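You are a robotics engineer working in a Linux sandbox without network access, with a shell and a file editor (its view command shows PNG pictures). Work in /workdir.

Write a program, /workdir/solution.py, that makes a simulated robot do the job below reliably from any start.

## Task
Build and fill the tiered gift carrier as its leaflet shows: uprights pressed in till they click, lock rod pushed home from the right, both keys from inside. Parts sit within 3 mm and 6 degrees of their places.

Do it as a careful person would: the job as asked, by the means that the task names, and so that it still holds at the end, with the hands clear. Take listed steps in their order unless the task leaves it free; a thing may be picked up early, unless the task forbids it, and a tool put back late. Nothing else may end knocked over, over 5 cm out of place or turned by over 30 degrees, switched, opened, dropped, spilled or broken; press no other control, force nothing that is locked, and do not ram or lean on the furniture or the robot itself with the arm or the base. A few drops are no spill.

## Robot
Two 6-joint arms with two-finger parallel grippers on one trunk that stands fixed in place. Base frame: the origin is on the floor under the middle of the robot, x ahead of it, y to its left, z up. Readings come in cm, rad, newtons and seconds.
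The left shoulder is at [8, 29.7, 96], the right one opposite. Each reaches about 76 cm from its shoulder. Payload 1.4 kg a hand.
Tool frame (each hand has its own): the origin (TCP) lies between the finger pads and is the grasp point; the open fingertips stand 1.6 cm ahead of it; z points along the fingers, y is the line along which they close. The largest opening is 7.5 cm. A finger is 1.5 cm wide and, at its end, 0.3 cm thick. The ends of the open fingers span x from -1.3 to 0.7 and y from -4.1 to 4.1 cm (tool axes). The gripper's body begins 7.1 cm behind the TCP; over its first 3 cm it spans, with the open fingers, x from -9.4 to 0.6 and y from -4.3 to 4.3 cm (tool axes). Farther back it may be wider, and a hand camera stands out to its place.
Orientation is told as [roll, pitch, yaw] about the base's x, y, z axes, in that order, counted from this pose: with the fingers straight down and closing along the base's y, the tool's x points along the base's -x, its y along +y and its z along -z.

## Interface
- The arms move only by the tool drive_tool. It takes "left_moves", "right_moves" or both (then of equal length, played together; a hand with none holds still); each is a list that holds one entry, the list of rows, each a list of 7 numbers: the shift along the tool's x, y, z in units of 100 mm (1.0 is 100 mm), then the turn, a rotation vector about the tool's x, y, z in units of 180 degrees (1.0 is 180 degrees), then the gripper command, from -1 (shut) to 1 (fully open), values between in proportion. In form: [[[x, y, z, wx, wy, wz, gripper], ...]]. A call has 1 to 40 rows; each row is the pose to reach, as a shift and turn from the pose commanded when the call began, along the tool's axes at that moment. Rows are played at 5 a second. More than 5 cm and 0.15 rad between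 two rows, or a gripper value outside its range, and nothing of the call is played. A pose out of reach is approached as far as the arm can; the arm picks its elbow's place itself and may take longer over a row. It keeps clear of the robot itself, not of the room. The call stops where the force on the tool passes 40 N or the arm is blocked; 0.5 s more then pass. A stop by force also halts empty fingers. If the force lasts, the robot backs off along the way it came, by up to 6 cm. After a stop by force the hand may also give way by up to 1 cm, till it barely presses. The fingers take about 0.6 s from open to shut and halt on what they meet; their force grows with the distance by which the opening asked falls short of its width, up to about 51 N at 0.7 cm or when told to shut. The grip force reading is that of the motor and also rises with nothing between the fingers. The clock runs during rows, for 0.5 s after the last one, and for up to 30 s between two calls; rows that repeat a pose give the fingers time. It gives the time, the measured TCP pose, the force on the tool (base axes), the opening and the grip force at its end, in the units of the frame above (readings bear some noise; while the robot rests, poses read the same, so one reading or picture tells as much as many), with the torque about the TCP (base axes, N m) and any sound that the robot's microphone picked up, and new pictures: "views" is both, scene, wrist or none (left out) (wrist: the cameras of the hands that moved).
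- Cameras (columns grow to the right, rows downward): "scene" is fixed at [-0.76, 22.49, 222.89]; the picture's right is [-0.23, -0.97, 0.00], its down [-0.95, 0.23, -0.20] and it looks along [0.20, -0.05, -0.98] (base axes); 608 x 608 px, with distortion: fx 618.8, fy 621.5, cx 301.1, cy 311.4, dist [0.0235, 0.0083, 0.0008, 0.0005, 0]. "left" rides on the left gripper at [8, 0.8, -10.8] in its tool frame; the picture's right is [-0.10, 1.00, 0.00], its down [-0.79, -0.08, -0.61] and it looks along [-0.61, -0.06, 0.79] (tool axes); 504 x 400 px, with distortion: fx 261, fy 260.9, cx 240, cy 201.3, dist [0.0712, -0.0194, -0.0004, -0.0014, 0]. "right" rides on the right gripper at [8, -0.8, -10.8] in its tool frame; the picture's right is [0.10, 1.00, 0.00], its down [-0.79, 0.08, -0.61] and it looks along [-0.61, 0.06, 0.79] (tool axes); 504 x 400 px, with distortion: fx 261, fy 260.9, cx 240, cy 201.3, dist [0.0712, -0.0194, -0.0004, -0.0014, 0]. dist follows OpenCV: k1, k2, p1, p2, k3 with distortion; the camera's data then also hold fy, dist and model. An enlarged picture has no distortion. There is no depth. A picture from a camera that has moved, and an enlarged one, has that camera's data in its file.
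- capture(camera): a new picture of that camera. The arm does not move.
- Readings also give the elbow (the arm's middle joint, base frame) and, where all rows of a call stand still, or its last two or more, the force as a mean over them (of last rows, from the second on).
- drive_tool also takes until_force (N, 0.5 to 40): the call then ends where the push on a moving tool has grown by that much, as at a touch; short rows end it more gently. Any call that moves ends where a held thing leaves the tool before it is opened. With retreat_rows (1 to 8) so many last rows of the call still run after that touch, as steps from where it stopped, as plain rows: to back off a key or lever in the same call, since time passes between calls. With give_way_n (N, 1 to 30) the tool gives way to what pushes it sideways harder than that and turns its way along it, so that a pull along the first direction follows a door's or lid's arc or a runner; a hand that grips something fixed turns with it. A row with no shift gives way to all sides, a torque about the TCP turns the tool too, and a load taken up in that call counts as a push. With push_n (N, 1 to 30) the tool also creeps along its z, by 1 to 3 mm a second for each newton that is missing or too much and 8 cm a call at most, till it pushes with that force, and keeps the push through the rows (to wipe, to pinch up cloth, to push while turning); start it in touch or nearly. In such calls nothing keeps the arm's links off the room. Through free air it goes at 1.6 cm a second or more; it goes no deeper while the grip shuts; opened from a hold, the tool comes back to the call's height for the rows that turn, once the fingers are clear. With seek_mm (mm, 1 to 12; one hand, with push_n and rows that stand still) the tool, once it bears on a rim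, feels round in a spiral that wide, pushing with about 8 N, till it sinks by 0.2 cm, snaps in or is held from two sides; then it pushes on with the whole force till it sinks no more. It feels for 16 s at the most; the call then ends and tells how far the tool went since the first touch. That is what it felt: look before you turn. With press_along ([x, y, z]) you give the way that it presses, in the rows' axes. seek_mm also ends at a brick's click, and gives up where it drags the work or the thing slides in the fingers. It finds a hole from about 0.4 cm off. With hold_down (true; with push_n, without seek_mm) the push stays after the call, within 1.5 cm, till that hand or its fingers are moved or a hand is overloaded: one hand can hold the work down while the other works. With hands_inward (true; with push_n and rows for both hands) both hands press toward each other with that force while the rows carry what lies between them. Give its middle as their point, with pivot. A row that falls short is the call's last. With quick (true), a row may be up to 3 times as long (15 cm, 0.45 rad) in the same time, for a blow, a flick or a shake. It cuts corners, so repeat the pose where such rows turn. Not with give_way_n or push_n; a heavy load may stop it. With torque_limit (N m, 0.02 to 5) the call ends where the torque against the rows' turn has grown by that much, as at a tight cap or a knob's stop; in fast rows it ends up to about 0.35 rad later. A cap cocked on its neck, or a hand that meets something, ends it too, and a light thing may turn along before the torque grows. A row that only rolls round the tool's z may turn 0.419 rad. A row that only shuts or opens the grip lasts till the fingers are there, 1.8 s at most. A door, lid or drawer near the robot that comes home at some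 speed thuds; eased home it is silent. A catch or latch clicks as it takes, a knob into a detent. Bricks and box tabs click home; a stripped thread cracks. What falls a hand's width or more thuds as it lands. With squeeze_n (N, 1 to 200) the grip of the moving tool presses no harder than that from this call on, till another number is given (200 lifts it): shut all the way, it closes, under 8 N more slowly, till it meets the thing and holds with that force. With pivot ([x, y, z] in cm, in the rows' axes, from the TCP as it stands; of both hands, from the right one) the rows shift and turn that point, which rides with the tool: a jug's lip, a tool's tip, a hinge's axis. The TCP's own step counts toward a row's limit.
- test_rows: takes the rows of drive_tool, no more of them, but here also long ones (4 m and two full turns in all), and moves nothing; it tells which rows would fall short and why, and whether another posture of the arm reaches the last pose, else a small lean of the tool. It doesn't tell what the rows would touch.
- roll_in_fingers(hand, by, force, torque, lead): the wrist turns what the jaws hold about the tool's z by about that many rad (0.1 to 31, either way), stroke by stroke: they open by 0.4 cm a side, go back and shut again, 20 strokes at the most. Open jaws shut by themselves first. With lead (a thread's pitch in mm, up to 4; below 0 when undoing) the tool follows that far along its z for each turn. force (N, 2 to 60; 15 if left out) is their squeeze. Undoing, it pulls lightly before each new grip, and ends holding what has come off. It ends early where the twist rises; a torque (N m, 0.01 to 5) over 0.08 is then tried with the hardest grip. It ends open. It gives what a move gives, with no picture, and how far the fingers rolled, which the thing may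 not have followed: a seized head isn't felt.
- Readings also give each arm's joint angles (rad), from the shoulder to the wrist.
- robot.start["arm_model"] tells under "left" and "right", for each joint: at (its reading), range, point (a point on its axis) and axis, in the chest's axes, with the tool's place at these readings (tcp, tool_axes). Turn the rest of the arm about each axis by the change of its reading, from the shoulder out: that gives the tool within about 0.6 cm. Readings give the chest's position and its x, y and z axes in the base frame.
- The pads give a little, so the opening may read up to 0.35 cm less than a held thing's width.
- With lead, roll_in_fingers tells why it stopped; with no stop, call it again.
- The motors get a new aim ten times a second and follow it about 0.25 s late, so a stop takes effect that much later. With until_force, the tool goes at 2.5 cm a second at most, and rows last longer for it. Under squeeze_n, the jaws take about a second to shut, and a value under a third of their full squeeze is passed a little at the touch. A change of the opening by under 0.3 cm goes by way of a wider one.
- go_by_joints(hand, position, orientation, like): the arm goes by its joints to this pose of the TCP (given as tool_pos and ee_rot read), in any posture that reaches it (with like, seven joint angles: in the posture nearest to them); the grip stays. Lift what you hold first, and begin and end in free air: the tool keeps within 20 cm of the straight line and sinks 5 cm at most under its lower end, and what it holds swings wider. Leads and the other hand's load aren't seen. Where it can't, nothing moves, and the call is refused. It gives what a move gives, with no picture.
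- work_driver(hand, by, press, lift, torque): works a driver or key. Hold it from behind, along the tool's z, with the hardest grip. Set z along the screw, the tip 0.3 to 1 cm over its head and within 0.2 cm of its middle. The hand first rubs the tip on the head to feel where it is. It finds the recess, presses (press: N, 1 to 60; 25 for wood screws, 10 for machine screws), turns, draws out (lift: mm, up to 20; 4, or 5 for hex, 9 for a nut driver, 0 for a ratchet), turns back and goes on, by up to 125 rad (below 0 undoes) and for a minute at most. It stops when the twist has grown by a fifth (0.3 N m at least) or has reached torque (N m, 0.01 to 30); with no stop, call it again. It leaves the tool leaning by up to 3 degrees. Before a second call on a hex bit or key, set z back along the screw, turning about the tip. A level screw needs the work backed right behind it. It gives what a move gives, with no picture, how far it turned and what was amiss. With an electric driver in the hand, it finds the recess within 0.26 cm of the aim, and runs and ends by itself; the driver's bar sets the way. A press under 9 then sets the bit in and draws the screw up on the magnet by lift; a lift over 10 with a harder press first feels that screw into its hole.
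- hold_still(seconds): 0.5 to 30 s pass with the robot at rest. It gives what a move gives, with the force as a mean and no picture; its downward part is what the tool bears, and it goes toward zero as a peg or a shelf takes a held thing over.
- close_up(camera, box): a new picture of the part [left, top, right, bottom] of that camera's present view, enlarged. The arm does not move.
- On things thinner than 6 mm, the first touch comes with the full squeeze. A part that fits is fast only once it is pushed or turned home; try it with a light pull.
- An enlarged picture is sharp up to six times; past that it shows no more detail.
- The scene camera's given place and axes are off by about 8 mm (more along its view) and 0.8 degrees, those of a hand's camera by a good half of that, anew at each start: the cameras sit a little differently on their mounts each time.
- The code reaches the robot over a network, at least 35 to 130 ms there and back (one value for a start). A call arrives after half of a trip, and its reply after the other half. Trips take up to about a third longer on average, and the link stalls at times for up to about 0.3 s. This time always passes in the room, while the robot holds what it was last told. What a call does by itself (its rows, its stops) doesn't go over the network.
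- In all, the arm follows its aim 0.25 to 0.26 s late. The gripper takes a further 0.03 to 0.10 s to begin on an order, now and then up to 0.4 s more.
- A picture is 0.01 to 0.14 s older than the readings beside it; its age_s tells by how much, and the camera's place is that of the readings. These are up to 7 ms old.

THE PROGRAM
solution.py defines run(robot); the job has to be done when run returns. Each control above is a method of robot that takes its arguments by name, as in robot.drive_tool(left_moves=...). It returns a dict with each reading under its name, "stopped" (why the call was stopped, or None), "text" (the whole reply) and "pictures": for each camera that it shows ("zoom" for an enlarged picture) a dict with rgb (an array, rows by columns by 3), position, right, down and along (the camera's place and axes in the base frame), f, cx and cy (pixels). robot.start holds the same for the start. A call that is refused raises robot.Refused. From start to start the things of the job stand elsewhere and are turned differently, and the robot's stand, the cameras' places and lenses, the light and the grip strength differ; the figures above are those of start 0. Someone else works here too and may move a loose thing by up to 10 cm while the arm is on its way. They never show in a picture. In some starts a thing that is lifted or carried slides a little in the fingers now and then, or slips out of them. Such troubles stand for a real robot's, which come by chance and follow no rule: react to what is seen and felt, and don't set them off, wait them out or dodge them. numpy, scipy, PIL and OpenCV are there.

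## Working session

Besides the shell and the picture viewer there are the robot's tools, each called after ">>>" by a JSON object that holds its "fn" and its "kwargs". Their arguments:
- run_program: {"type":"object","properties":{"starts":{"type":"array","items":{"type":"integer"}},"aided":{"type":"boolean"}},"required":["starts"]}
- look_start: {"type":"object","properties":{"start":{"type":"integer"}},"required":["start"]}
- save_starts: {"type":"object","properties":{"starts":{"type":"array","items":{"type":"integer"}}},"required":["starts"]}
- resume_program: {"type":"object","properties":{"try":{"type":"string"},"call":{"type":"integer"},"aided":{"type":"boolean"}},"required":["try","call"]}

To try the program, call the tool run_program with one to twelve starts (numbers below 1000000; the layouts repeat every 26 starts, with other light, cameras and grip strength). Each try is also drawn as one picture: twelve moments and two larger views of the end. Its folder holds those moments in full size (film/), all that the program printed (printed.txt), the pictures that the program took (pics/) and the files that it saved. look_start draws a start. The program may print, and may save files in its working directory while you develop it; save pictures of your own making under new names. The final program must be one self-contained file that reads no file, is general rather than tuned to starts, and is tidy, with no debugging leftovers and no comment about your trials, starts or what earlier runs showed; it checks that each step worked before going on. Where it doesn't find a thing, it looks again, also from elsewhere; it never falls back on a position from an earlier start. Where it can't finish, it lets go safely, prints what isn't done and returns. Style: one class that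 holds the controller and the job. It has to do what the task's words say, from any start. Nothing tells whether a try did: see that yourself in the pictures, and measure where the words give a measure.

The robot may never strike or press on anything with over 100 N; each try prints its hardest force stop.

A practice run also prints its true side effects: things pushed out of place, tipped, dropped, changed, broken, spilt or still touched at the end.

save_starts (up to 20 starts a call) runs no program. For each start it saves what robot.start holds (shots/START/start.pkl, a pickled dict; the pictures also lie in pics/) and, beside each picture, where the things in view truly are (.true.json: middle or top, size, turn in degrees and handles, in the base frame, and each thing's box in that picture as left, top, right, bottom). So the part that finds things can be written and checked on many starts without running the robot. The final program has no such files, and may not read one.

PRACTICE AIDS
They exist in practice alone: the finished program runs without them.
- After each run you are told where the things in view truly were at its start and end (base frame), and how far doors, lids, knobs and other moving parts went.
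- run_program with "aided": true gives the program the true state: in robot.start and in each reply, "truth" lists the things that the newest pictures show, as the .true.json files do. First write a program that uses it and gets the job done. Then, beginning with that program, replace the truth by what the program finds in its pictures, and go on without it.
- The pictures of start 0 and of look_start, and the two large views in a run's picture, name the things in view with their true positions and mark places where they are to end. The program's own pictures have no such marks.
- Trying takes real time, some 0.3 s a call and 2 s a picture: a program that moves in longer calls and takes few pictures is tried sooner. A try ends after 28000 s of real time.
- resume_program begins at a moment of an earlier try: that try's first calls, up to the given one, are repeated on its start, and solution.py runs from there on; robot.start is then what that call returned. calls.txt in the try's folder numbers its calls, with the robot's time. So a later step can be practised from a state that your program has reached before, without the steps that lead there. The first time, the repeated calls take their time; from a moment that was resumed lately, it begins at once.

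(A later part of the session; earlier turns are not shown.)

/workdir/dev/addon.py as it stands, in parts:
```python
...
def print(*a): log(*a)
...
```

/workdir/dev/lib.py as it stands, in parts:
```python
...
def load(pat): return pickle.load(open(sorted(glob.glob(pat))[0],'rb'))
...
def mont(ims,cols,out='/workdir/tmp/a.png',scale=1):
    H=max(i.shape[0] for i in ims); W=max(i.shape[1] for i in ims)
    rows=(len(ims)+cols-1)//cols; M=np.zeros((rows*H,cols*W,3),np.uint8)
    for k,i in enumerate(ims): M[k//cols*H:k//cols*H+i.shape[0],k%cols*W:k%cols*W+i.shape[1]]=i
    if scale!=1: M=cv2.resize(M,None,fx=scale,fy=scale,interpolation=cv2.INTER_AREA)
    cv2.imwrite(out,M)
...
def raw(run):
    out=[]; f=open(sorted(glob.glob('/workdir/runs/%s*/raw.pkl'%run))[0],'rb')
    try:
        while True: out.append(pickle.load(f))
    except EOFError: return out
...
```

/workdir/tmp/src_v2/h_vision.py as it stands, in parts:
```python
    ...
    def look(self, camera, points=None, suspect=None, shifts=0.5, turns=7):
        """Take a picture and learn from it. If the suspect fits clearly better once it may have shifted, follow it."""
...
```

>>> {"fn": "run_program", "kwargs": {"starts": [2,4,5,7,9,10,12,34,27,29], "aided": true}}

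```text
start 2: the program ran to its end; ended at 1931 s after 1196 calls; force stops 1, the hardest at 40 N; side effects: none; picture: runs/027_start2/film.png
truly, at the start (base frame, cm): carrier base middle [38.6, 13.7, 75.2], turned -96.0 degrees; round-welled tray middle [38.0, 35.5, 76.2], turned -90.0 degrees; slotted tray middle [38.6, -10.0, 76.2], turned -93.0 degrees; little tea tin middle [26.3, 60.0, 75.3], turned -155.0 degrees; little tea tin middle [38.7, 49.6, 75.3], turned 65.0 degrees; little tea tin middle [50.7, 54.1, 75.3], turned 5.0 degrees; little tea tin middle [34.2, 60.5, 75.3], turned 57.0 degrees; wrapped tea finger middle [28.7, -34.2, 75.1], turned 101.0 degrees; wrapped tea finger middle [48.5, -5.1, 75.1], turned 6.0 degrees; wrapped tea finger middle [40.6, -26.5, 75.1], turned -108.0 degrees; carrier lid middle [52.6, 38.2, 75.7], turned -93.0 degrees; lock rod middle [55.4, -8.8, 74.5], turned -89.0 degrees; carrier handle bar middle [52.1, 15.4, 74.6], turned -104.0 degrees; brass handle key middle [27.2, -14.0, 74.8], turned 1.0 degrees; brass handle key middle [25.5, -21.8, 74.8], turned -24.0 degrees; carrier upright middle [26.2, 29.1, 74.6], turned -98.0 degrees
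truly, at the end (base frame, cm): carrier base middle [40.4, 22.4, 75.2], turned -101.0 degrees; round-welled tray middle [40.4, 22.4, 78.1], turned 78.0 degrees; slotted tray middle [40.4, 22.3, 82.0], turned -102.0 degrees; little tea tin middle [43.6, 25.3, 78.1], turned -167.0 degrees; little tea tin middle [42.2, 18.4, 78.1], turned 9.0 degrees; little tea tin middle [38.6, 26.3, 78.1], turned -36.0 degrees; little tea tin middle [37.2, 19.4, 78.1], turned 16.0 degrees; wrapped tea finger middle [40.4, 22.2, 81.8], turned 78.0 degrees; carrier lid middle [40.4, 22.3, 85.3], turned -102.0 degrees; lock rod middle [40.3, 21.8, 85.8], turned -101.0 degrees; carrier handle bar middle [40.3, 22.4, 91.2], turned 79.0 degrees; brass handle key middle [27.2, -16.7, 74.8], turned -7.0 degrees; brass handle key middle [25.5, -21.8, 74.8], turned -24.0 degrees; carrier upright middle [42.0, 30.9, 84.0], turned -101.0 degrees; carrier upright middle [38.7, 13.9, 84.0], turned 78.0 degrees
Stopped the left key could not be fitted
done 14

start 4: the program ran to its end; ended at 1258 s after 851 calls; force stops 0; side effects: none; picture: runs/027_start4/film.png
truly, at the start (base frame, cm): carrier base middle [39.0, -1.0, 75.2], turned -96.0 degrees; round-welled tray middle [38.1, 22.0, 76.2], turned -85.0 degrees; slotted tray middle [37.9, -27.7, 76.2], turned -83.0 degrees; little tea tin middle [26.5, 36.2, 75.3], turned -44.0 degrees; little tea tin middle [50.4, 33.1, 75.3], turned -32.0 degrees; little tea tin middle [43.0, 36.5, 75.3], turned 28.0 degrees; wrapped tea finger middle [48.9, -39.2, 75.1], turned 3.0 degrees; wrapped tea finger middle [35.4, -52.1, 75.1], turned -126.0 degrees; wrapped tea finger middle [53.5, -49.8, 75.1], turned 154.0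 degrees; carrier lid middle [53.0, 20.5, 75.7], turned -90.0 degrees; lock rod middle [55.9, -27.8, 74.5], turned -84.0 degrees; carrier handle bar middle [53.2, -2.4, 74.6], turned -85.0 degrees; brass handle key middle [24.8, -24.2, 74.8], turned 4.0 degrees; brass handle key middle [35.6, -41.1, 74.8], turned -133.0 degrees; carrier upright middle [26.3, 11.1, 74.6], turned -102.0 degrees; carrier upright middle [24.6, -10.5, 74.6], turned -90.0 degrees
truly, at the end (base frame, cm): carrier base middle [39.1, -1.2, 75.2], turned -96.0 degrees; round-welled tray middle [39.0, -1.2, 78.1], turned -95.0 degrees; slotted tray middle [39.0, -1.2, 82.0], turned 85.0 degrees; little tea tin middle [41.3, -5.1, 78.1], turned -53.0 degrees; little tea tin middle [36.1, -4.5, 78.1], turned 24.0 degrees; carrier lid middle [39.1, -1.3, 85.3], turned -95.0 degrees; lock rod middle [39.0, -1.8, 85.8], turned -96.0 degrees; carrier handle bar middle [39.0, -1.2, 91.2], turned -96.0 degrees; brass handle key middle [39.9, 7.3, 92.6], turned 82.0 degrees; brass handle key middle [38.2, -9.7, 92.6], turned -94.0 degrees; carrier upright middle [39.9, 7.4, 84.0], turned -96.0 degrees; carrier upright middle [38.2, -9.8, 84.0], turned 84.0 degrees
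done 16

start 5: the program ran to its end; ended at 393 s after 157 calls; force stops 0; side effects: none; picture: runs/027_start5/film.png
truly, at the start (base frame, cm): carrier base middle [40.0, 3.9, 75.2], turned -79.0 degrees; round-welled tray middle [38.0, 25.5, 76.2], turned -90.0 degrees; slotted tray middle [41.5, -21.3, 76.2], turned 85.0 degrees; little tea tin middle [38.8, 47.3, 75.3], turned -37.0 degrees; little tea tin middle [30.3, 45.7, 75.3], turned -9.0 degrees; little tea tin middle [35.0, 38.4, 75.3], turned -71.0 degrees; little tea tin middle [46.3, 50.9, 75.3], turned -24.0 degrees; wrapped tea finger middle [34.8, -44.0, 75.1], turned -73.0 degrees; wrapped tea finger middle [46.5, -36.8, 75.1], turned -40.0 degrees; wrapped tea finger middle [28.2, -37.1, 75.1], turned 90.0 degrees; carrier lid middle [54.9, 26.5, 75.7], turned -93.0 degrees; lock rod middle [55.8, -22.1, 74.5], turned -79.0 degrees; carrier handle bar middle [55.2, 4.7, 74.6], turned -87.0 degrees; brass handle key middle [38.6, -33.9, 74.8], turned -173.0 degrees; brass handle key middle [24.9, -46.1, 74.8], turned -153.0 degrees; carrier upright middle [24.8, 14.8, 74.6], turned -89.0 degrees
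truly, at the end (base frame, cm): carrier base middle [39.9, 4.1, 75.2], turned -79.0 degrees; round-welled tray middle [38.0, 25.5, 76.2], turned -90.0 degrees; slotted tray middle [43.3, -22.9, 76.3], turned 91.0 degrees; little tea tin middle [38.8, 47.3, 75.3], turned -37.0 degrees; little tea tin middle [30.3, 45.7, 75.3], turned -9.0 degrees; little tea tin middle [35.0, 38.4, 75.3], turned -71.0 degrees; little tea tin middle [46.3, 50.9, 75.3], turned -24.0 degrees; wrapped tea finger middle [34.8, -44.0, 75.1], turned -73.0 degrees; wrapped tea finger middle [46.5, -36.8, 75.1], turned -40.0 degrees; wrapped tea finger middle [28.2, -37.1, 75.1], turned 90.0 degrees; carrier lid middle [54.9, 26.5, 75.7], turned -93.0 degrees; lock rod middle [55.8, -22.1, 74.5], turned -79.0 degrees; carrier handle bar middle [55.2, 4.7, 74.6], turned -87.0 degrees; brass handle key middle [38.6, -33.9, 74.8], turned -173.0 degrees; brass handle key middle [24.9, -46.1, 74.8], turned -153.0 degrees; carrier upright middle [38.3, 12.6, 84.0], turned -80.0 degrees
Stopped the right upright could not be fitted
done 1

start 7: the program ran to its end; ended at 1406 s after 966 calls; force stops 0; side effects: none; picture: runs/027_start7/film.png
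truly, at the start (base frame, cm): carrier base middle [46.5, -1.1, 75.2], turned -92.0 degrees; round-welled tray middle [42.9, 25.3, 76.2], turned -87.0 degrees; slotted tray middle [43.0, -24.5, 76.2], turned -90.0 degrees; little tea tin middle [31.7, 42.2, 75.3], turned 169.0 degrees; little tea tin middle [29.8, 25.0, 75.3], turned -65.0 degrees; little tea tin middle [57.7, 35.6, 75.3], turned 63.0 degrees; little tea tin middle [39.3, 42.1, 75.3], turned 66.0 degrees; wrapped tea finger middle [45.9, -45.3, 75.1], turned -177.0 degrees; wrapped tea finger middle [59.3, -44.8, 75.1], turned -49.0 degrees; wrapped tea finger middle [53.0, -33.0, 75.1], turned -12.0 degrees; carrier lid middle [59.3, 22.1, 75.7], turned -85.0 degrees; lock rod middle [59.4, -22.8, 74.5], turned -100.0 degrees; carrier handle bar middle [59.7, 1.2, 74.6], turned -86.0 degrees; brass handle key middle [33.6, -33.9, 74.8], turned -97.0 degrees; brass handle key middle [35.0, -38.9, 74.8], turned 116.0 degrees; carrier upright middle [32.0, 10.3, 74.6], turned -99.0 degrees
truly, at the end (base frame, cm): carrier base middle [46.5, -1.1, 75.2], turned -93.0 degrees; round-welled tray middle [46.5, -1.1, 78.1], turned -93.0 degrees; slotted tray middle [46.5, -1.1, 82.0], turned -93.0 degrees; little tea tin middle [49.3, 2.3, 78.1], turned -74.0 degrees; little tea tin middle [44.1, 2.8, 78.1], turned 12.0 degrees; little tea tin middle [43.7, -4.4, 78.1], turned 92.0 degrees; carrier lid middle [46.5, -1.2, 85.3], turned -93.0 degrees; lock rod middle [46.6, -1.7, 85.8], turned -93.0 degrees; carrier handle bar middle [46.6, -1.2, 91.2], turned -94.0 degrees; brass handle key middle [46.1, -9.7, 92.6], turned -93.0 degrees; brass handle key middle [47.0, 7.4, 92.6], turned 83.0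 degrees; carrier upright middle [47.0, 7.6, 84.0], turned -94.0 degrees; carrier upright middle [46.0, -9.8, 84.0], turned 87.0 degrees
done 16

start 9: the program ran to its end; ended at 946 s after 516 calls; force stops 0; side effects: none; picture: runs/027_start9/film.png
truly, at the start (base frame, cm): carrier base middle [43.1, -3.6, 75.2], turned -91.0 degrees; round-welled tray middle [43.0, 20.5, 76.2], turned -90.0 degrees; slotted tray middle [48.5, -27.0, 76.2], turned -91.0 degrees; little tea tin middle [31.5, 27.6, 75.3], turned 70.0 degrees; little tea tin middle [33.1, 38.6, 75.3], turned -110.0 degrees; little tea tin middle [40.0, 36.8, 75.3], turned -19.0 degrees; little tea tin middle [61.5, 40.9, 75.3], turned 111.0 degrees; wrapped tea finger middle [53.6, -47.6, 75.1], turned 0.0 degrees; wrapped tea finger middle [43.5, -40.5, 75.1], turned 108.0 degrees; wrapped tea finger middle [35.0, -47.7, 75.1], turned 109.0 degrees; carrier lid middle [57.9, 22.5, 75.7], turned -91.0 degrees; lock rod middle [62.6, -24.8, 74.5], turned -93.0 degrees; carrier handle bar middle [56.7, -1.3, 74.6], turned -78.0 degrees; brass handle key middle [36.9, -25.2, 74.8], turned 42.0 degrees; brass handle key middle [35.5, -34.6, 74.8], turned 7.0 degrees; carrier upright middle [31.3, 13.0, 74.6], turned -85.0 degrees
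truly, at the end (base frame, cm): carrier base middle [43.8, -9.1, 75.2], turned -83.0 degrees; round-welled tray middle [43.0, 20.5, 76.2], turned -90.0 degrees; slotted tray middle [48.8, -27.8, 76.2], turned -87.0 degrees; little tea tin middle [31.5, 27.6, 75.3], turned 70.0 degrees; little tea tin middle [33.1, 38.6, 75.3], turned -110.0 degrees; little tea tin middle [40.0, 36.8, 75.3], turned -19.0 degrees; little tea tin middle [61.5, 40.9, 75.3], turned 111.0 degrees; wrapped tea finger middle [53.6, -47.6, 75.1], turned 0.0 degrees; wrapped tea finger middle [43.5, -40.5, 75.1], turned 108.0 degrees; wrapped tea finger middle [35.0, -47.7, 75.1], turned 109.0 degrees; carrier lid middle [57.9, 22.5, 75.7], turned -91.0 degrees; lock rod middle [62.6, -24.8, 74.5], turned -93.0 degrees; carrier handle bar middle [56.7, -1.3, 74.6], turned -78.0 degrees; brass handle key middle [36.9, -25.2, 74.8], turned 42.0 degrees; brass handle key middle [35.5, -34.6, 74.8], turned 7.0 degrees; carrier upright middle [30.5, 13.5, 74.6], turned -133.0 degrees
Stopped the left upright could not be fitted
done 0

start 10: the program ran to its end; ended at 1114 s after 814 calls; force stops 0; side effects: none; picture: runs/027_start10/film.png
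truly, at the start (base frame, cm): carrier base middle [40.5, -2.6, 75.2], turned -85.0 degrees; round-welled tray middle [38.0, 23.1, 76.2], turned -86.0 degrees; slotted tray middle [42.9, -23.9, 76.2], turned -89.0 degrees; little tea tin middle [41.4, 44.5, 75.3], turned 85.0 degrees; little tea tin middle [38.9, 37.9, 75.3], turned 171.0 degrees; little tea tin middle [27.4, 45.5, 75.3], turned 21.0 degrees; little tea tin middle [51.9, 38.7, 75.3], turned -134.0 degrees; wrapped tea finger middle [34.0, -46.1, 75.1], turned -172.0 degrees; wrapped tea finger middle [33.1, -31.2, 75.1], turned -10.0 degrees; wrapped tea finger middle [50.6, -46.5, 75.1], turned 16.0 degrees; carrier lid middle [53.3, 20.4, 75.7], turned -90.0 degrees; lock rod middle [57.1, -31.1, 74.5], turned -96.0 degrees; carrier handle bar middle [56.6, -4.0, 74.6], turned -91.0 degrees; brass handle key middle [23.4, -33.9, 74.8], turned -142.0 degrees; brass handle key middle [25.0, -38.8, 74.8], turned -8.0 degrees; carrier upright middle [27.2, 7.6, 74.6], turned -90.0 degrees
truly, at the end (base frame, cm): carrier base middle [40.6, -2.6, 75.2], turned -84.0 degrees; round-welled tray middle [40.6, -2.6, 78.1], turned -84.0 degrees; slotted tray middle [40.6, -2.6, 82.0], turned -84.0 degrees; little tea tin middle [42.8, 1.3, 78.1], turned 17.0 degrees; little tea tin middle [43.6, -5.9, 78.1], turned -166.0 degrees; little tea tin middle [37.6, 0.7, 78.1], turned -77.0 degrees; little tea tin middle [38.4, -6.4, 78.1], turned -144.0 degrees; carrier lid middle [40.5, -2.5, 85.3], turned -84.0 degrees; lock rod middle [40.6, -3.2, 85.8], turned -84.0 degrees; carrier handle bar middle [40.6, -2.6, 91.2], turned -84.0 degrees; brass handle key middle [41.4, -11.1, 92.6], turned -82.0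 degrees; brass handle key middle [39.8, 5.9, 92.6], turned 95.0 degrees; carrier upright middle [41.4, -11.2, 84.0], turned 96.0 degrees; carrier upright middle [39.7, 6.0, 84.0], turned 96.0 degrees
done 16

start 12: the program ran to its end; ended at 1174 s after 754 calls; force stops 0; side effects: none; picture: runs/027_start12/film.png
truly, at the start (base frame, cm): carrier base middle [43.3, 8.7, 75.2], turned -84.0 degrees; round-welled tray middle [42.8, 31.1, 76.2], turned -86.0 degrees; slotted tray middle [47.4, -14.5, 76.2], turned 174.0 degrees; little tea tin middle [48.1, 44.2, 75.3], turned -113.0 degrees; little tea tin middle [39.9, 56.4, 75.3], turned -3.0 degrees; little tea tin middle [56.1, 44.3, 75.3], turned -120.0 degrees; little tea tin middle [50.2, 57.0, 75.3], turned 136.0 degrees; wrapped tea finger middle [44.8, -30.5, 75.1], turned 99.0 degrees; wrapped tea finger middle [60.2, -35.9, 75.1], turned -146.0 degrees; wrapped tea finger middle [46.9, -41.1, 75.1], turned -46.0 degrees; carrier lid middle [58.7, 29.1, 75.7], turned -90.0 degrees; lock rod middle [58.8, -18.5, 74.5], turned -91.0 degrees; carrier handle bar middle [59.3, 8.6, 74.6], turned -86.0 degrees; brass handle key middle [32.3, -19.4, 74.8], turned -154.0 degrees; brass handle key middle [39.0, -36.8, 74.8], turned 166.0 degrees; carrier upright middle [31.6, 22.6, 74.6], turned -87.0 degrees
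truly, at the end (base frame, cm): carrier base middle [43.6, 8.5, 75.2], turned -83.0 degrees; round-welled tray middle [43.6, 8.4, 78.1], turned -83.0 degrees; slotted tray middle [43.6, 8.4, 82.0], turned -83.0 degrees; little tea tin middle [45.7, 12.3, 78.1], turned 3.0 degrees; little tea tin middle [46.7, 5.2, 78.1], turned -46.0 degrees; little tea tin middle [41.4, 4.6, 78.1], turned 101.0 degrees; carrier lid middle [43.7, 8.4, 85.4], turned -83.0 degrees; carrier handle bar middle [43.6, 8.5, 91.2], turned -83.0 degrees; brass handle key middle [44.5, 0.0, 92.6], turned -79.0 degrees; brass handle key middle [42.6, 16.9, 92.6], turned 95.0 degrees; carrier upright middle [44.6, -0.2, 84.0], turned 97.0 degrees; carrier upright middle [42.6, 17.1, 84.0], turned 97.0 degrees
done 16

start 34: the program ran to its end; ended at 1135 s after 788 calls; force stops 0; side effects: none; picture: runs/027_start34/film.png
truly, at the start (base frame, cm): carrier base middle [44.7, 4.9, 75.2], turned -92.0 degrees; round-welled tray middle [42.2, 26.9, 76.2], turned -90.0 degrees; slotted tray middle [47.1, -23.6, 76.2], turned 180.0 degrees; little tea tin middle [34.4, 48.6, 75.3], turned 111.0 degrees; little tea tin middle [45.3, 41.7, 75.3], turned -113.0 degrees; little tea tin middle [48.5, 53.6, 75.3], turned -171.0 degrees; little tea tin middle [59.5, 43.9, 75.3], turned -66.0 degrees; wrapped tea finger middle [45.5, -12.5, 75.1], turned -67.0 degrees; wrapped tea finger middle [47.9, -43.2, 75.1], turned -175.0 degrees; wrapped tea finger middle [36.1, -45.0, 75.1], turned -92.0 degrees; carrier lid middle [58.0, 25.5, 75.7], turned -90.0 degrees; lock rod middle [61.5, -23.0, 74.5], turned -86.0 degrees; carrier handle bar middle [60.3, 3.8, 74.6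], turned -87.0 degrees; brass handle key middle [47.5, -34.6, 74.8], turned -114.0 degrees; brass handle key middle [32.1, -32.4, 74.8], turned 161.0 degrees; carrier upright middle [31.1, 13.8, 74.6], turned -92.0 degrees
truly, at the end (base frame, cm): carrier base middle [44.7, 4.9, 75.2], turned -92.0 degrees; round-welled tray middle [44.6, 4.9, 78.1], turned -92.0 degrees; slotted tray middle [44.6, 4.9, 82.0], turned -92.0 degrees; little tea tin middle [47.3, 8.5, 78.1], turned -146.0 degrees; little tea tin middle [47.2, 1.3, 78.1], turned -146.0 degrees; little tea tin middle [42.1, 8.6, 78.1], turned 155.0 degrees; little tea tin middle [41.9, 1.5, 78.1], turned -84.0 degrees; wrapped tea finger middle [44.7, 9.5, 81.8], turned -92.0 degrees; carrier lid middle [44.6, 4.9, 85.3], turned -92.0 degrees; lock rod middle [44.7, 4.3, 85.8], turned -92.0 degrees; carrier handle bar middle [44.7, 5.0, 91.2], turned -92.0 degrees; brass handle key middle [45.1, 13.5, 92.6], turned 88.0 degrees; brass handle key middle [44.4, -3.6, 92.6], turned -92.0 degrees; carrier upright middle [45.0, 13.6, 84.0], turned -92.0 degrees; carrier upright middle [44.4, -3.7, 84.0], turned 88.0 degrees
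done 16

start 27: the program ran to its end; ended at 777 s after 459 calls; force stops 0; side effects: wk side0 is still touched; picture: runs/027_start27/film.png
truly, at the start (base frame, cm): carrier base middle [45.4, -11.0, 75.2], turned -87.0 degrees; round-welled tray middle [43.4, 13.0, 76.2], turned -87.0 degrees; slotted tray middle [45.7, -32.9, 76.2], turned 1.0 degrees; little tea tin middle [44.9, 29.5, 75.3], turned -175.0 degrees; little tea tin middle [39.8, 39.4, 75.3], turned -145.0 degrees; little tea tin middle [32.3, 14.2, 75.3], turned -136.0 degrees; little tea tin middle [65.3, 34.8, 75.3], turned -110.0 degrees; wrapped tea finger middle [44.3, -49.9, 75.1], turned -156.0 degrees; wrapped tea finger middle [45.4, -60.3, 75.1], turned -60.0 degrees; wrapped tea finger middle [51.8, -48.3, 75.1], turned -8.0 degrees; carrier lid middle [59.1, 15.5, 75.7], turned -82.0 degrees; lock rod middle [59.7, -37.0, 74.5], turned -86.0 degrees; carrier handle bar middle [59.5, -8.3, 74.6], turned -89.0 degrees; brass handle key middle [36.8, -43.0, 74.8], turned -28.0 degrees; brass handle key middle [29.1, -47.7, 74.8], turned -33.0 degrees; carrier upright middle [31.6, -1.3, 74.6], turned -83.0 degrees
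truly, at the end (base frame, cm): carrier base middle [46.2, -21.9, 80.6], turned -89.0 degrees; round-welled tray middle [43.4, 13.0, 76.2], turned -87.0 degrees; slotted tray middle [45.6, -35.3, 76.3], turned -1.0 degrees; little tea tin middle [44.9, 29.5, 75.3], turned -175.0 degrees; little tea tin middle [39.8, 39.4, 75.3], turned -145.0 degrees; little tea tin middle [32.3, 14.2, 75.3], turned -136.0 degrees; little tea tin middle [65.3, 34.8, 75.3], turned -110.0 degrees; wrapped tea finger middle [44.3, -49.9, 75.1], turned -156.0 degrees; wrapped tea finger middle [45.4, -60.3, 75.1], turned -60.0 degrees; wrapped tea finger middle [51.8, -48.3, 75.1], turned -8.0 degrees; carrier lid middle [59.1, 15.5, 75.7], turned -82.0 degrees; lock rod middle [59.7, -37.0, 74.5], turned -86.0 degrees; carrier handle bar middle [59.5, -8.3, 74.6], turned -89.0 degrees; brass handle key middle [36.8, -43.0, 74.8], turned -28.0 degrees; carrier upright middle [46.8, -27.3, 91.7], turned 93.0 degrees; carrier upright middle [46.6, -10.8, 86.2], turned 91.0 degrees
Stopped the right upright could not be fitted
done 1

start 29: the program ran to its end; ended at 1303 s after 921 calls; force stops 0; side effects: none; picture: runs/027_start29/film.png
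truly, at the start (base frame, cm): carrier base middle [46.3, 6.8, 75.2], turned -94.0 degrees; round-welled tray middle [42.4, 30.2, 76.2], turned -92.0 degrees; slotted tray middle [46.7, -14.9, 76.2], turned -85.0 degrees; little tea tin middle [38.1, 49.8, 75.3], turned 68.0 degrees; little tea tin middle [48.9, 45.4, 75.3], turned -30.0 degrees; little tea tin middle [36.5, 56.5, 75.3], turned -175.0 degrees; little tea tin middle [59.1, 49.8, 75.3], turned 64.0 degrees; wrapped tea finger middle [39.2, -39.9, 75.1], turned -117.0 degrees; wrapped tea finger middle [42.9, -30.0, 75.1], turned 16.0 degrees; wrapped tea finger middle [52.5, -29.6, 75.1], turned -120.0 degrees; carrier lid middle [57.8, 28.9, 75.7], turned -97.0 degrees; lock rod middle [62.5, -16.5, 74.5], turned -93.0 degrees; carrier handle bar middle [58.5, 7.9, 74.6], turned -92.0 degrees; brass handle key middle [36.7, -19.6, 74.8], turned 174.0 degrees; brass handle key middle [30.0, -17.0, 74.8], turned 64.0 degrees; carrier upright middle [31.0, 17.3, 74.6], turned -88.0 degrees
truly, at the end (base frame, cm): carrier base middle [45.1, 4.7, 75.2], turned -97.0 degrees; round-welled tray middle [45.1, 4.6, 78.1], turned -97.0 degrees; slotted tray middle [45.1, 4.7, 82.0], turned -97.0 degrees; little tea tin middle [48.1, 7.9, 78.1], turned 82.0 degrees; little tea tin middle [43.0, 8.4, 78.1], turned -62.0 degrees; little tea tin middle [42.1, 1.5, 78.1], turned 27.0 degrees; carrier lid middle [45.1, 4.6, 85.3], turned -97.0 degrees; lock rod middle [45.0, 4.0, 85.8], turned -97.0 degrees; carrier handle bar middle [45.1, 4.7, 91.2], turned -97.0 degrees; brass handle key middle [44.1, -3.8, 92.6], turned -96.0 degrees; brass handle key middle [46.1, 13.2, 92.6], turned 82.0 degrees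; carrier upright middle [46.2, 13.3, 84.0], turned -98.0 degrees; carrier upright middle [44.0, -3.9, 84.0], turned 84.0 degrees
done 16
```

```bash
cd /workdir
W=520 ./sm 027
```

```text
== 027_start10 calls 814 real 1294 done 16
91 round-welled tray: l0.31/w0.45 a4 a8 !134 the carrier has moved! !137 the carrier has moved! >recover >put_away >set_down a6 l0.63/w0.45 a4 a9 a2 = [.02 .05 .04].1 
723 right key: r1.43/w1.4 !728 it has been moved! >recover r2.05/w1.4 a4FAIL a5FAIL a0FAIL a3 >push_home = [-.06 -.00 .00]2.7
== 027_start12 calls 754 real 1313 done 16
544 handle bar: l0.66/w3.6 !548 the arm does not reach! >recover l0.66/w3.6 !553 the arm does not reach! >recover l1.15/w3.6 a5 = [.01 -.02 .01].5 
== 027_start2 calls 1196 real 1992 done 14
>scan >scan >scan >scan >scan 
297 slotted tray: r0.39/w0.45 a10 a0FAIL a0FAIL a0FAIL a0FAIL !368 it does not go in! >recover >put_away >set_down a8 r0.93/w0.45 a8 a10 a8 a24FAIL a27FAIL a13FAIL !548 it does not go in! >recover >put_away >set_down a6 l0.41/w0.45 a4 a6 a2 = [-.07 .01 -.04].2 
619 left tea finger: r2.92/w2.97 a22FAIL a6 = [-.06 .01 .10].8 
834 lock rod: r1.24/w1.45 a16 !883 the carrier has moved! !886 the carrier has moved! >recover >put_away >set_down a4 r2.11/w1.45 !919 stopped in row 3 (right hand): the force on the tool passed its limit at 40 N (the! >recover r3.32/w1.45 a6 a7 a4 >push_home = [-.01 .04 -.05].2 
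1041 left key: l1.56/w1.4 !1051 it is not held as it should be! >recover l2.75/w1.16 !1074 it is not held as it should be! >recover l2.85/w1.16 !1091 it has been moved! >recover l2.99/w1.16 !1113 it is not held as it should be! >recover l3.13/w1.16 !1137 it is not held as it should be! >recover >scan !1155 the way is not free! >scan >scan l3.21/w1.4 !1178 it has been moved! >recover l3.88/w1.16 !1194 it has been moved! >recover !1196 the way is not free!
== 027_start27 calls 459 real 1000 done 1
24 left upright: r0.69/w3.6 !33 it has been moved! >recover r0.83/w3.6 !64 the carrier has moved! !65 the carrier has moved! >recover >put_away >set_down a4 r0.74/w3.6 !111 the carrier has moved! >recover >put_away >set_down a4 r1.88/w3.6 !154 the carrier has moved! >recover >put_away >set_down a7FAIL r2.12/w3.6 a10 ~snap = [-.00 .18 .08]1.4 
221 right upright: r1.92/w3.6 !226 it has been moved! >recover r3.71/w3.6 !253 the carrier has moved! >recover >put_away >set_down a4 r1.03/w3.6 a8 a13 a15 ~snap !378 it does not sit in its place! >recover r1.39/w3.6 !409 the carrier has moved! !411 the carrier has moved! >recover >put_away !418 no hand gets there! >recover >put_away !425 no hand gets there! >recover >put_away !431 no hand gets there! >recover >put_away !438 no hand gets there! >recover >put_away !445 no hand gets there! >recover >put_away !452 no 
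== 027_start29 calls 921 real 1447 done 16
125 round-welled tray: l0.65/w0.45 a4 a27FAIL a8 a5 = [.06 -.00 -.03].2 
247 back right tin: l0.90/w4.18 !252 it has been moved! >recover l0.90/w4.18 a3 = [.03 .03 .09].7 
348 slotted tray: r0.42/w0.45 a4 !382 the carrier has moved! !385 the carrier has moved! >recover >put_away >set_down a3 r1.04/w0.45 a18FAIL a13FAIL a13 a13 a9 = [.04 -.05 .07].5 
678 lock rod: r3.81/w1.45 a10 a6 a4 >push_home = [-.02 -.11 .02].5 
== 027_start34 calls 788 real 1277 done 16
91 round-welled tray: l0.45/w0.45 a4 a10 a2 = [-.06 .02 -.03].3 
353 right tea finger: r1.69/w2.97 a13 = [-.01 .14 .07].7 
671 right key: r1.41/w1.4 a18 >push_home = [-.06 .05 -.01]2.8
== 027_start4 calls 851 real 1345 done 16
23 left upright: l0.80/w3.6 a13FAIL a4 ~snap = [-.02 -.02 .12].6 
392 right tea finger: r3.85/w2.97 a11 a15 = [-.08 -.05 .03]1.0 
550 lock rod: r2.67/w1.45 a6 a6 !596 the carrier has moved! !599 the carrier has moved! >recover >put_away >set_down a3 r2.16/w1.45 a6 a6 a4 >push_home = [-.08 -.11 .06].6 
== 027_start5 calls 157 real 443 done 1
>scan >scan >scan >scan >scan 
60 right upright: r0.53/w3.6 !68 it has been moved! >recover r1.70/w3.6 !80 it has been moved! >recover r1.79/w3.6 !92 it has been moved! >recover r2.21/w3.6 !105 it has been moved! >recover r3.70/w3.6 !117 it has been moved! >recover r4.02/w3.6 !129 it has been moved! >recover r4.44/w3.6 !142 it has been moved! >recover r5.70/w3.6 !154 it has been moved!
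== 027_start7 calls 966 real 1538 done 16
59 right upright: r0.76/w3.6 !68 it has been moved! >recover r1.12/w3.6 a3 ~snap = [.01 -.01 .04].2 
268 front right tin: l0.93/w4.18 a10 = [.02 -.05 .01].4 
304 slotted tray: r0.39/w0.45 a7 !339 the carrier has moved! !342 the carrier has moved! >recover >put_away >set_down a3 r0.77/w0.45 a4 a6 a2 = [.05 .03 .01].2 
486 middle tea finger: r0.58/w2.97 a10 = [.10 .00 .03].4 
758 right key: r1.50/w1.4 a9 >push_home !855 it does not sit in its place! >recover r3.41/w1.4 a9FAIL a10 >push_home = [-.03 -.00 .04]1.6
== 027_start9 calls 516 real 1112 done 0
>scan >scan >scan >scan >scan >scan >scan >scan >scan >scan >scan >scan 
68 left upright: r0.92/w3.6 a20FAIL a19FAIL a28FAIL a13FAIL !244 it does not go in! >recover >put_away !250 no hand gets there! >recover >put_away !255 no hand gets there! >recover >put_away >set_down a3 l1.13/w3.6 !288 stopped in row 3 (left hand): the held thing left the tool; the commanded pose is ! >recover l2.50/w3.6 !310 stopped in row 14 (left hand): the held thing left the tool; the commanded pose is! >recover r2.51/w3.6 !331 it is not held as it should be! >recover r3.81/w3.6 a32FAIL a13FAIL a13FAIL ~snap 
```

```bash
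cd /workdir && cat > dev/moves.py <<'E'
# moves.py RUN : true moves of things on the table that no hand was near, and of the base
exec(open('/workdir/dev/lib.py').read()); import sys
for d in sorted(glob.glob('/workdir/runs/%s*'%sys.argv[1])):
    R=raw(os.path.basename(d)+'/../'+os.path.basename(d)) if False else None
    R=[]; f=open(d+'/raw.pkl','rb')
    try:
        while True: R.append(pickle.load(f))
    except EOFError: pass
    last={}; out=[]; tools=None
    for e in R:
        if e['name']=='aim': continue
        r=e['r']
        if 'left_tool_pos' in r: tools=np.array([r['left_tool_pos'],r['right_tool_pos']])
        for t in r.get('truth') or []:
            k=t.get('id',t['name']); c=np.array(t['centre'])
            same=[(np.linalg.norm(c-p[0]),i) for i,p in enumerate(last.get(k,[]))]
            if t['name'] in('carrier base',):
                if same and (same[0][0]>0.35 or abs(t['yaw']-last[k][0][1])>1.5):
                    out.append('%d base%s y%+.0f'%(e['n'],np.round(c-last[k][0][0],1),t['yaw']-last[k][0][1])); last[k]=[(c,t['yaw'])]
                last.setdefault(k,[(c,t['yaw'])])
    print(os.path.basename(d),' '.join(out[:14]))
    if len(sys.argv)>2: print([t for e in R if e['name']!='aim' for t in e['r'].get('truth') or []][0])
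E
python3 dev/moves.py 027; python3 dev/moves.py 027_start5 x | tail -1
```

```text
027_start10 
027_start12 139 base[ 0.3 -0.2  0. ] y+1
027_start2 348 base[0.  0.4 0. ] y-1 353 base[0.  0.4 0. ] y+0 452 base[0.1 0.4 0. ] y-1 504 base[0.1 0.5 0. ] y-1 525 base[-0.2 -0.4  0. ] y+0 535 base[0.3 0.3 0. ] y+1 867 base[0.  0.4 0. ] y-1 872 base[0.1 0.5 0. ] y+0 873 base[0.1 0.4 0. ] y+0 874 base[0.4 2.3 0. ] y-1 875 base[0.5 2.3 0. ] y-1 876 base[0.2 0.8 0. ] y+0 884 base[0.2 0.4 0. ] y+0
027_start27 214 base[-0.1 -0.4  0. ] y+1 374 base[0.1 0.  0. ] y+2 399 base[-0.1 -1.1  0.7] y+0 401 base[-0.3  0.2  0.1] y-3 403 base[0.5 0.1 0.1] y-1 406 base[ 0.8 -1.   0. ] y-1 410 base[ 0.7 -0.5 -0.2] y-1 411 base[ 0.3 -0.9  0.7] y+0 412 base[ 0.6  1.7 -0.5] y-1 413 base[-1.1 -3.8  0.9] y+1 419 base[ 0.8  1.6 -0.4] y-1 420 base[-0.9 -3.7  1. ] y+2 426 base[ 0.8  1.6 -0.5] y-1 432 base[ 0.1  2.1 -0.5] y-1
027_start29 117 base[-0.3 -0.5  0. ] y-1 168 base[-0.5 -0.2  0. ] y+0 447 base[-0.2 -0.4  0. ] y-1 489 base[-0.1 -0.4  0. ] y-1 491 base[-0.1 -0.5  0. ] y+0
027_start34 
027_start4 
027_start5 
027_start7 51 base[ 0.5 -0.1  0. ] y+0 878 base[-0.3 -0.2  0. ] y+0 885 base[-0.2  0.3  0. ] y-1
027_start9 200 base[0.1 0.4 0. ] y+0 218 base[0.1 0.4 0. ] y+0 224 base[0.1 0.4 0. ] y+0 227 base[0.1 0.4 0. ] y+0 230 base[0.2 0.6 0. ] y+0 234 base[0.1 0.4 0. ] y+0 400 base[-0.1 -0.9  0. ] y+2 411 base[ 0.  -0.4  0. ] y+0 420 base[-0.1 -0.4  0. ] y+1 425 base[ 0.  -0.7  0. ] y+0 430 base[ 0.1 -0.5  0. ] y+0 436 base[ 0.  -0.8  0. ] y+0 451 base[ 0.  -0.5  0. ] y+1 455 base[-0.1 -0.7  0. ] y+0
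{'name': 'carrier base', 'centre': [40.0, 3.9, 75.2], 'size': [21.4, 13.2, 2.4], 'yaw': -79.0, 'tilt': 0, 'foot_top_z': [74.0, 76.4]}
```

```bash
cd /workdir && W=230 ./lg 027_start27 24 66 | grep -v "^[a-z]" | sed -E 's/ op [0-9./]+//; s/cmd \[[^]]*\] got \[[^]]*\]//' | grep -v ">park" | head -60
```

```text
0 >survey
24 >do left upright
24 >attempt left upright
24 >choose left upright 
24 plan ('right', 'cost .69', '', 'w', 3.6, 'z', '[-.09 .58 -.81]')
24 >take upright
24 >travel left [4.00 55.00 100.00]
27 mv l 51  lead [-.10 -.15 .05] F [0.5 0.3 0.2] 
27 >travel right [33.98 -2.50 79.32] 
28 mv r 1  lead [-.04 .08 -.10] F [ 1.1 -0.8 -0.1] 
31 mv r 53  lead [-.17 -.02 -.17] F [ 0.7 1.2 -0.5] 
32 see right f266 0.6s base:.62/183(10.0) upright:.55/129(11.3) round:.33/247(8.0) tin:.32/26(9.7) tin:.62/67(8.0) lid:.42/2(8.5)
32 see right f266 0.0s tin:.85/14(3.5)
33 see right f300 0.4s base:.72/146(0.5) upright:.50/136(0.1) tin:.58/75(0.3) tin:.53/56(0.3) lid:.04/0(0.4)
33 see right f300 0.4s base:.73/145(1.3) upright:.72/142(20.0) tin:.56/75(0.7) tin:.54/56(0.7)
33 SETBACK it has been moved
33 SETBACK it has been moved
33 >recover
33 >overview
33 >travel right [4.00 -55.00 100.00]
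36 mv r 52  lead [-.09 -.06 .21] F [ 0. -0.2 -0.3] 
37 see scene f1033 1.1s base:.90/568(1.7) upright:.06/94(0.3) upright:.37/107(1.5) tin:.94/87(0.2) slotted:.18/506(0.4) finger:.87/72(0.3) finger:.71/27(0.4) lid:.69/318(0.4) rod:.98/97(0.5) bar:.98/183(0.4) key:.95/33(0.2)
38 see scene f1033 1.1s base:.91/568(0.2) upright:.06/93(0.1) upright:.35/107(0.1) tin:.92/87(0.0) slotted:.19/506(0.1) finger:.88/72(0.1) finger:.70/27(0.1) lid:.70/317(0.2) rod:.98/97(0.2) bar:.98/183(0.2) key:.96/33(0.1)
41 see scene f1120 1.4s base:.93/361(0.1) upright:.07/101(0.0) upright:.44/30(0.1) slotted:.19/549(0.0) finger:.89/103(0.0) finger:.77/102(0.0) finger:.93/106(0.0) rod:.98/105(0.0) bar:.97/55(0.0) key:.96/35(0.1) key:.93/37(0.1)
41 see scene f1080 0.2s base:.93/594(0.1) upright:.36/111(0.0) tin:.95/90(0.0) tin:.98/79(0.1) lid:.67/420(0.1) rod:.99/72(0.1) bar:.98/192(0.1)
41 see scene f1037 0.2s base:.90/363(0.1) upright:.39/107(0.3) tin:.99/97(0.6) tin:.95/87(0.3) tin:.96/93(0.2) lid:.68/392(0.0) bar:.98/102(0.0)
41 see scene f1120 0.1s slotted:.98/552(0.2)
41 see scene f1080 0.1s round:.98/496(0.1)
41 see scene f1120 0.1s upright:.80/124(0.1)
41 >search_table
41 >attempt left upright
41 >choose left upright 
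41 plan ('right', 'cost .83', '', 'w', 3.6, 'z', '[-.05 .59 -.81]')
41 >take upright
41 >travel right [35.61 -24.87 79.67] 
43 mv r 40  lead [-.10 -.00 -.17] F [ 0.5 -1.3 1.3] 
44 see right f266 0.6s base:.47/318(2.1) upright:.83/128(3.1) upright:.62/42(2.4) round:.68/22(2.3) tin:.84/10(4.1) tin:.78/36(2.5) slotted:.67/154(2.0) lid:.60/185(2.3) bar:.68/59(2.1)
45 see right f280 0.3s base:.46/297(0.4) upright:.82/131(0.3) upright:.61/44(0.6) round:.64/29(0.4) tin:.93/10(1.2) tin:.84/37(0.5) slotted:.72/136(0.4) lid:.58/177(0.4) bar:.68/38(0.4)
45 see right f280 0.5s base:.46/297(0.4) upright:.79/130(0.3) upright:.61/44(0.6) round:.65/28(0.4) tin:.93/10(1.2) tin:.84/37(0.5) slotted:.72/136(0.4) lid:.58/177(0.4) bar:.68/38(0.4)
46 mv r 4  lead [-.09 -.09 -.15] F [ 0.4 -1.3 1.3] 
47 see right f266 0.8s base:.71/210(1.4) upright:.82/128(1.5) upright:.63/36(1.0) round:.65/10(0.9) tin:.72/10(0.6) tin:.68/14(0.8) slotted:.64/97(1.7) lid:.64/90(1.0) bar:.67/33(1.4)
47 see right f266 0.5s base:.57/207(1.0) upright:.83/128(1.0) upright:.59/37(1.0) round:.64/10(1.2) tin:.66/10(2.6) tin:.68/14(1.1) slotted:.60/105(1.0) lid:.65/102(1.3) bar:.73/34(1.0)
48 mv r 2  lead [-.20 -.07 -.16] F [-0.1 -0.2 0.8] 
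49 mv r 1  lead [-.10 -.08 -.12] F [ 0.4 -0.8 2.1] squeeze_n 
50 mv r 3  lead [.15 -.06 .41] F [-0.9 0.6 0.3] 
51 see right f266 1.6s base:.61/292(1.5) upright:.87/124(3.2) upright:.85/17(1.4) round:.20/18(1.7) tin:.60/10(3.2) tin:.64/11(1.6) slotted:.56/82(1.2) lid:.64/135(2.0) bar:.48/25(1.7)
51 >insert upright left upright
51 >travel right [46.95 -2.61 86.17]
53 mv r 35  lead [-.05 .13 .32] F [ 1.7 0. -1.7] 
54 see right f266 1.0s base:.75/85(4.9) upright:.93/126(1.5) upright:.47/170(5.2) round:.55/170(7.5) tin:.77/97(7.4) lid:.41/400(8.3) bar:.84/141(5.0)
54 >line_up right left upright [-8.70 .00 4.80] 
55 mv r 1  lead [-.17 .12 .78] F [ 2.4 0.4 -2.3] 
56 see scene f3065 0.4s base:.79/245(2.1) upright:.20/101(2.1) upright:.41/43(0.2) round:.97/169(0.2) lid:.03/21(0.1) bar:.92/73(0.1)
56 see scene f3065 0.2s base:.86/259(2.2) upright:.27/99(0.1) upright:.44/43(0.1) round:.97/169(0.2) lid:.03/20(0.2) bar:.93/74(0.2)
57 see right f539 0.3s base:.56/86(0.7) upright:.96/106(0.2) upright:.45/125(0.5) round:.38/59(0.4) lid:.41/80(0.6)
57 off [-.08 -.00 -.56][.51 .33 -.21] held [-5.51 -.04 5.50][-158.71 1.61 -82.48]
57 >line_up right left upright [-8.70 .00 3.35] 
58 mv r 1  lead [-.28 .17 .09] F [-0.9 0. -0.5] 
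59 mv r 1  lead [-.11 .10 -.11] F [-0.4 -1.3 0.8] 
60 mv r 1  lead [-.07 -.01 -.29] F [-1.1 -0.3 -0.5] 
```

```bash
cd /workdir && W=260 ./lg 027_start27 0 23 | grep -E " see |scan" | awk 'NF>6 || /scan/' | cut -c1-260; python3 - <<'E'
exec(open('/workdir/dev/lib.py').read())
import os
fs=sorted(glob.glob('/workdir/runs/027_start27/v00*.jpg'))[:12]
print([f[-8:-4] for f in fs])
mont([cv2.resize(cv2.imread(f),(504,400)) for f in fs[5:11]],3)
E
```

```text
1 see left f501 0.3s jaw:.96/91(7.7) jaw:.96/96(7.6)
2 see right f499 0.5s jaw:.90/105(9.2) jaw:.98/101(9.3)
10 >scan 
13 see right f266 0.7s base:.79/488(24.1) upright:.97/115(24.6) upright:.92/90(23.6) round:.70/41(23.2) slotted:.88/420(24.6) finger:.70/81(25.7) finger:.68/87(25.4) finger:.77/44(26.0) lid:.58/165(24.4) rod:.71/41(25.8) bar:.73/82(25.2) key:.83/35(25.2)
13 >scan 
15 see right f266 1.5s base:.47/544(7.2) upright:.55/108(6.6) round:.43/349(6.5) tin:.35/26(5.9) tin:.37/94(6.2) tin:.37/61(6.4) slotted:.25/140(7.6) lid:.35/156(7.4) rod:.96/30(8.6) bar:.45/117(8.0)
15 >scan 
21 see left f266 0.3s base:.99/62(28.7) upright:.90/14(25.9) round:.98/433(24.0) tin:.78/53(23.9) tin:.97/106(23.3) tin:.94/78(22.6) bar:.98/80(29.0)
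21 >scan 
23 see left f266 0.6s base:.44/443(4.6) upright:.27/67(4.3) upright:.40/76(5.1) round:.54/460(5.4) tin:.24/7(6.4) tin:.78/19(6.0) finger:.46/45(3.3) rod:.46/23(3.6) bar:.69/113(4.7)
['0001', '0002', '0008', '0009', '0010', '0013', '0015', '0021', '0023', '0032', '0033', '0037']
```

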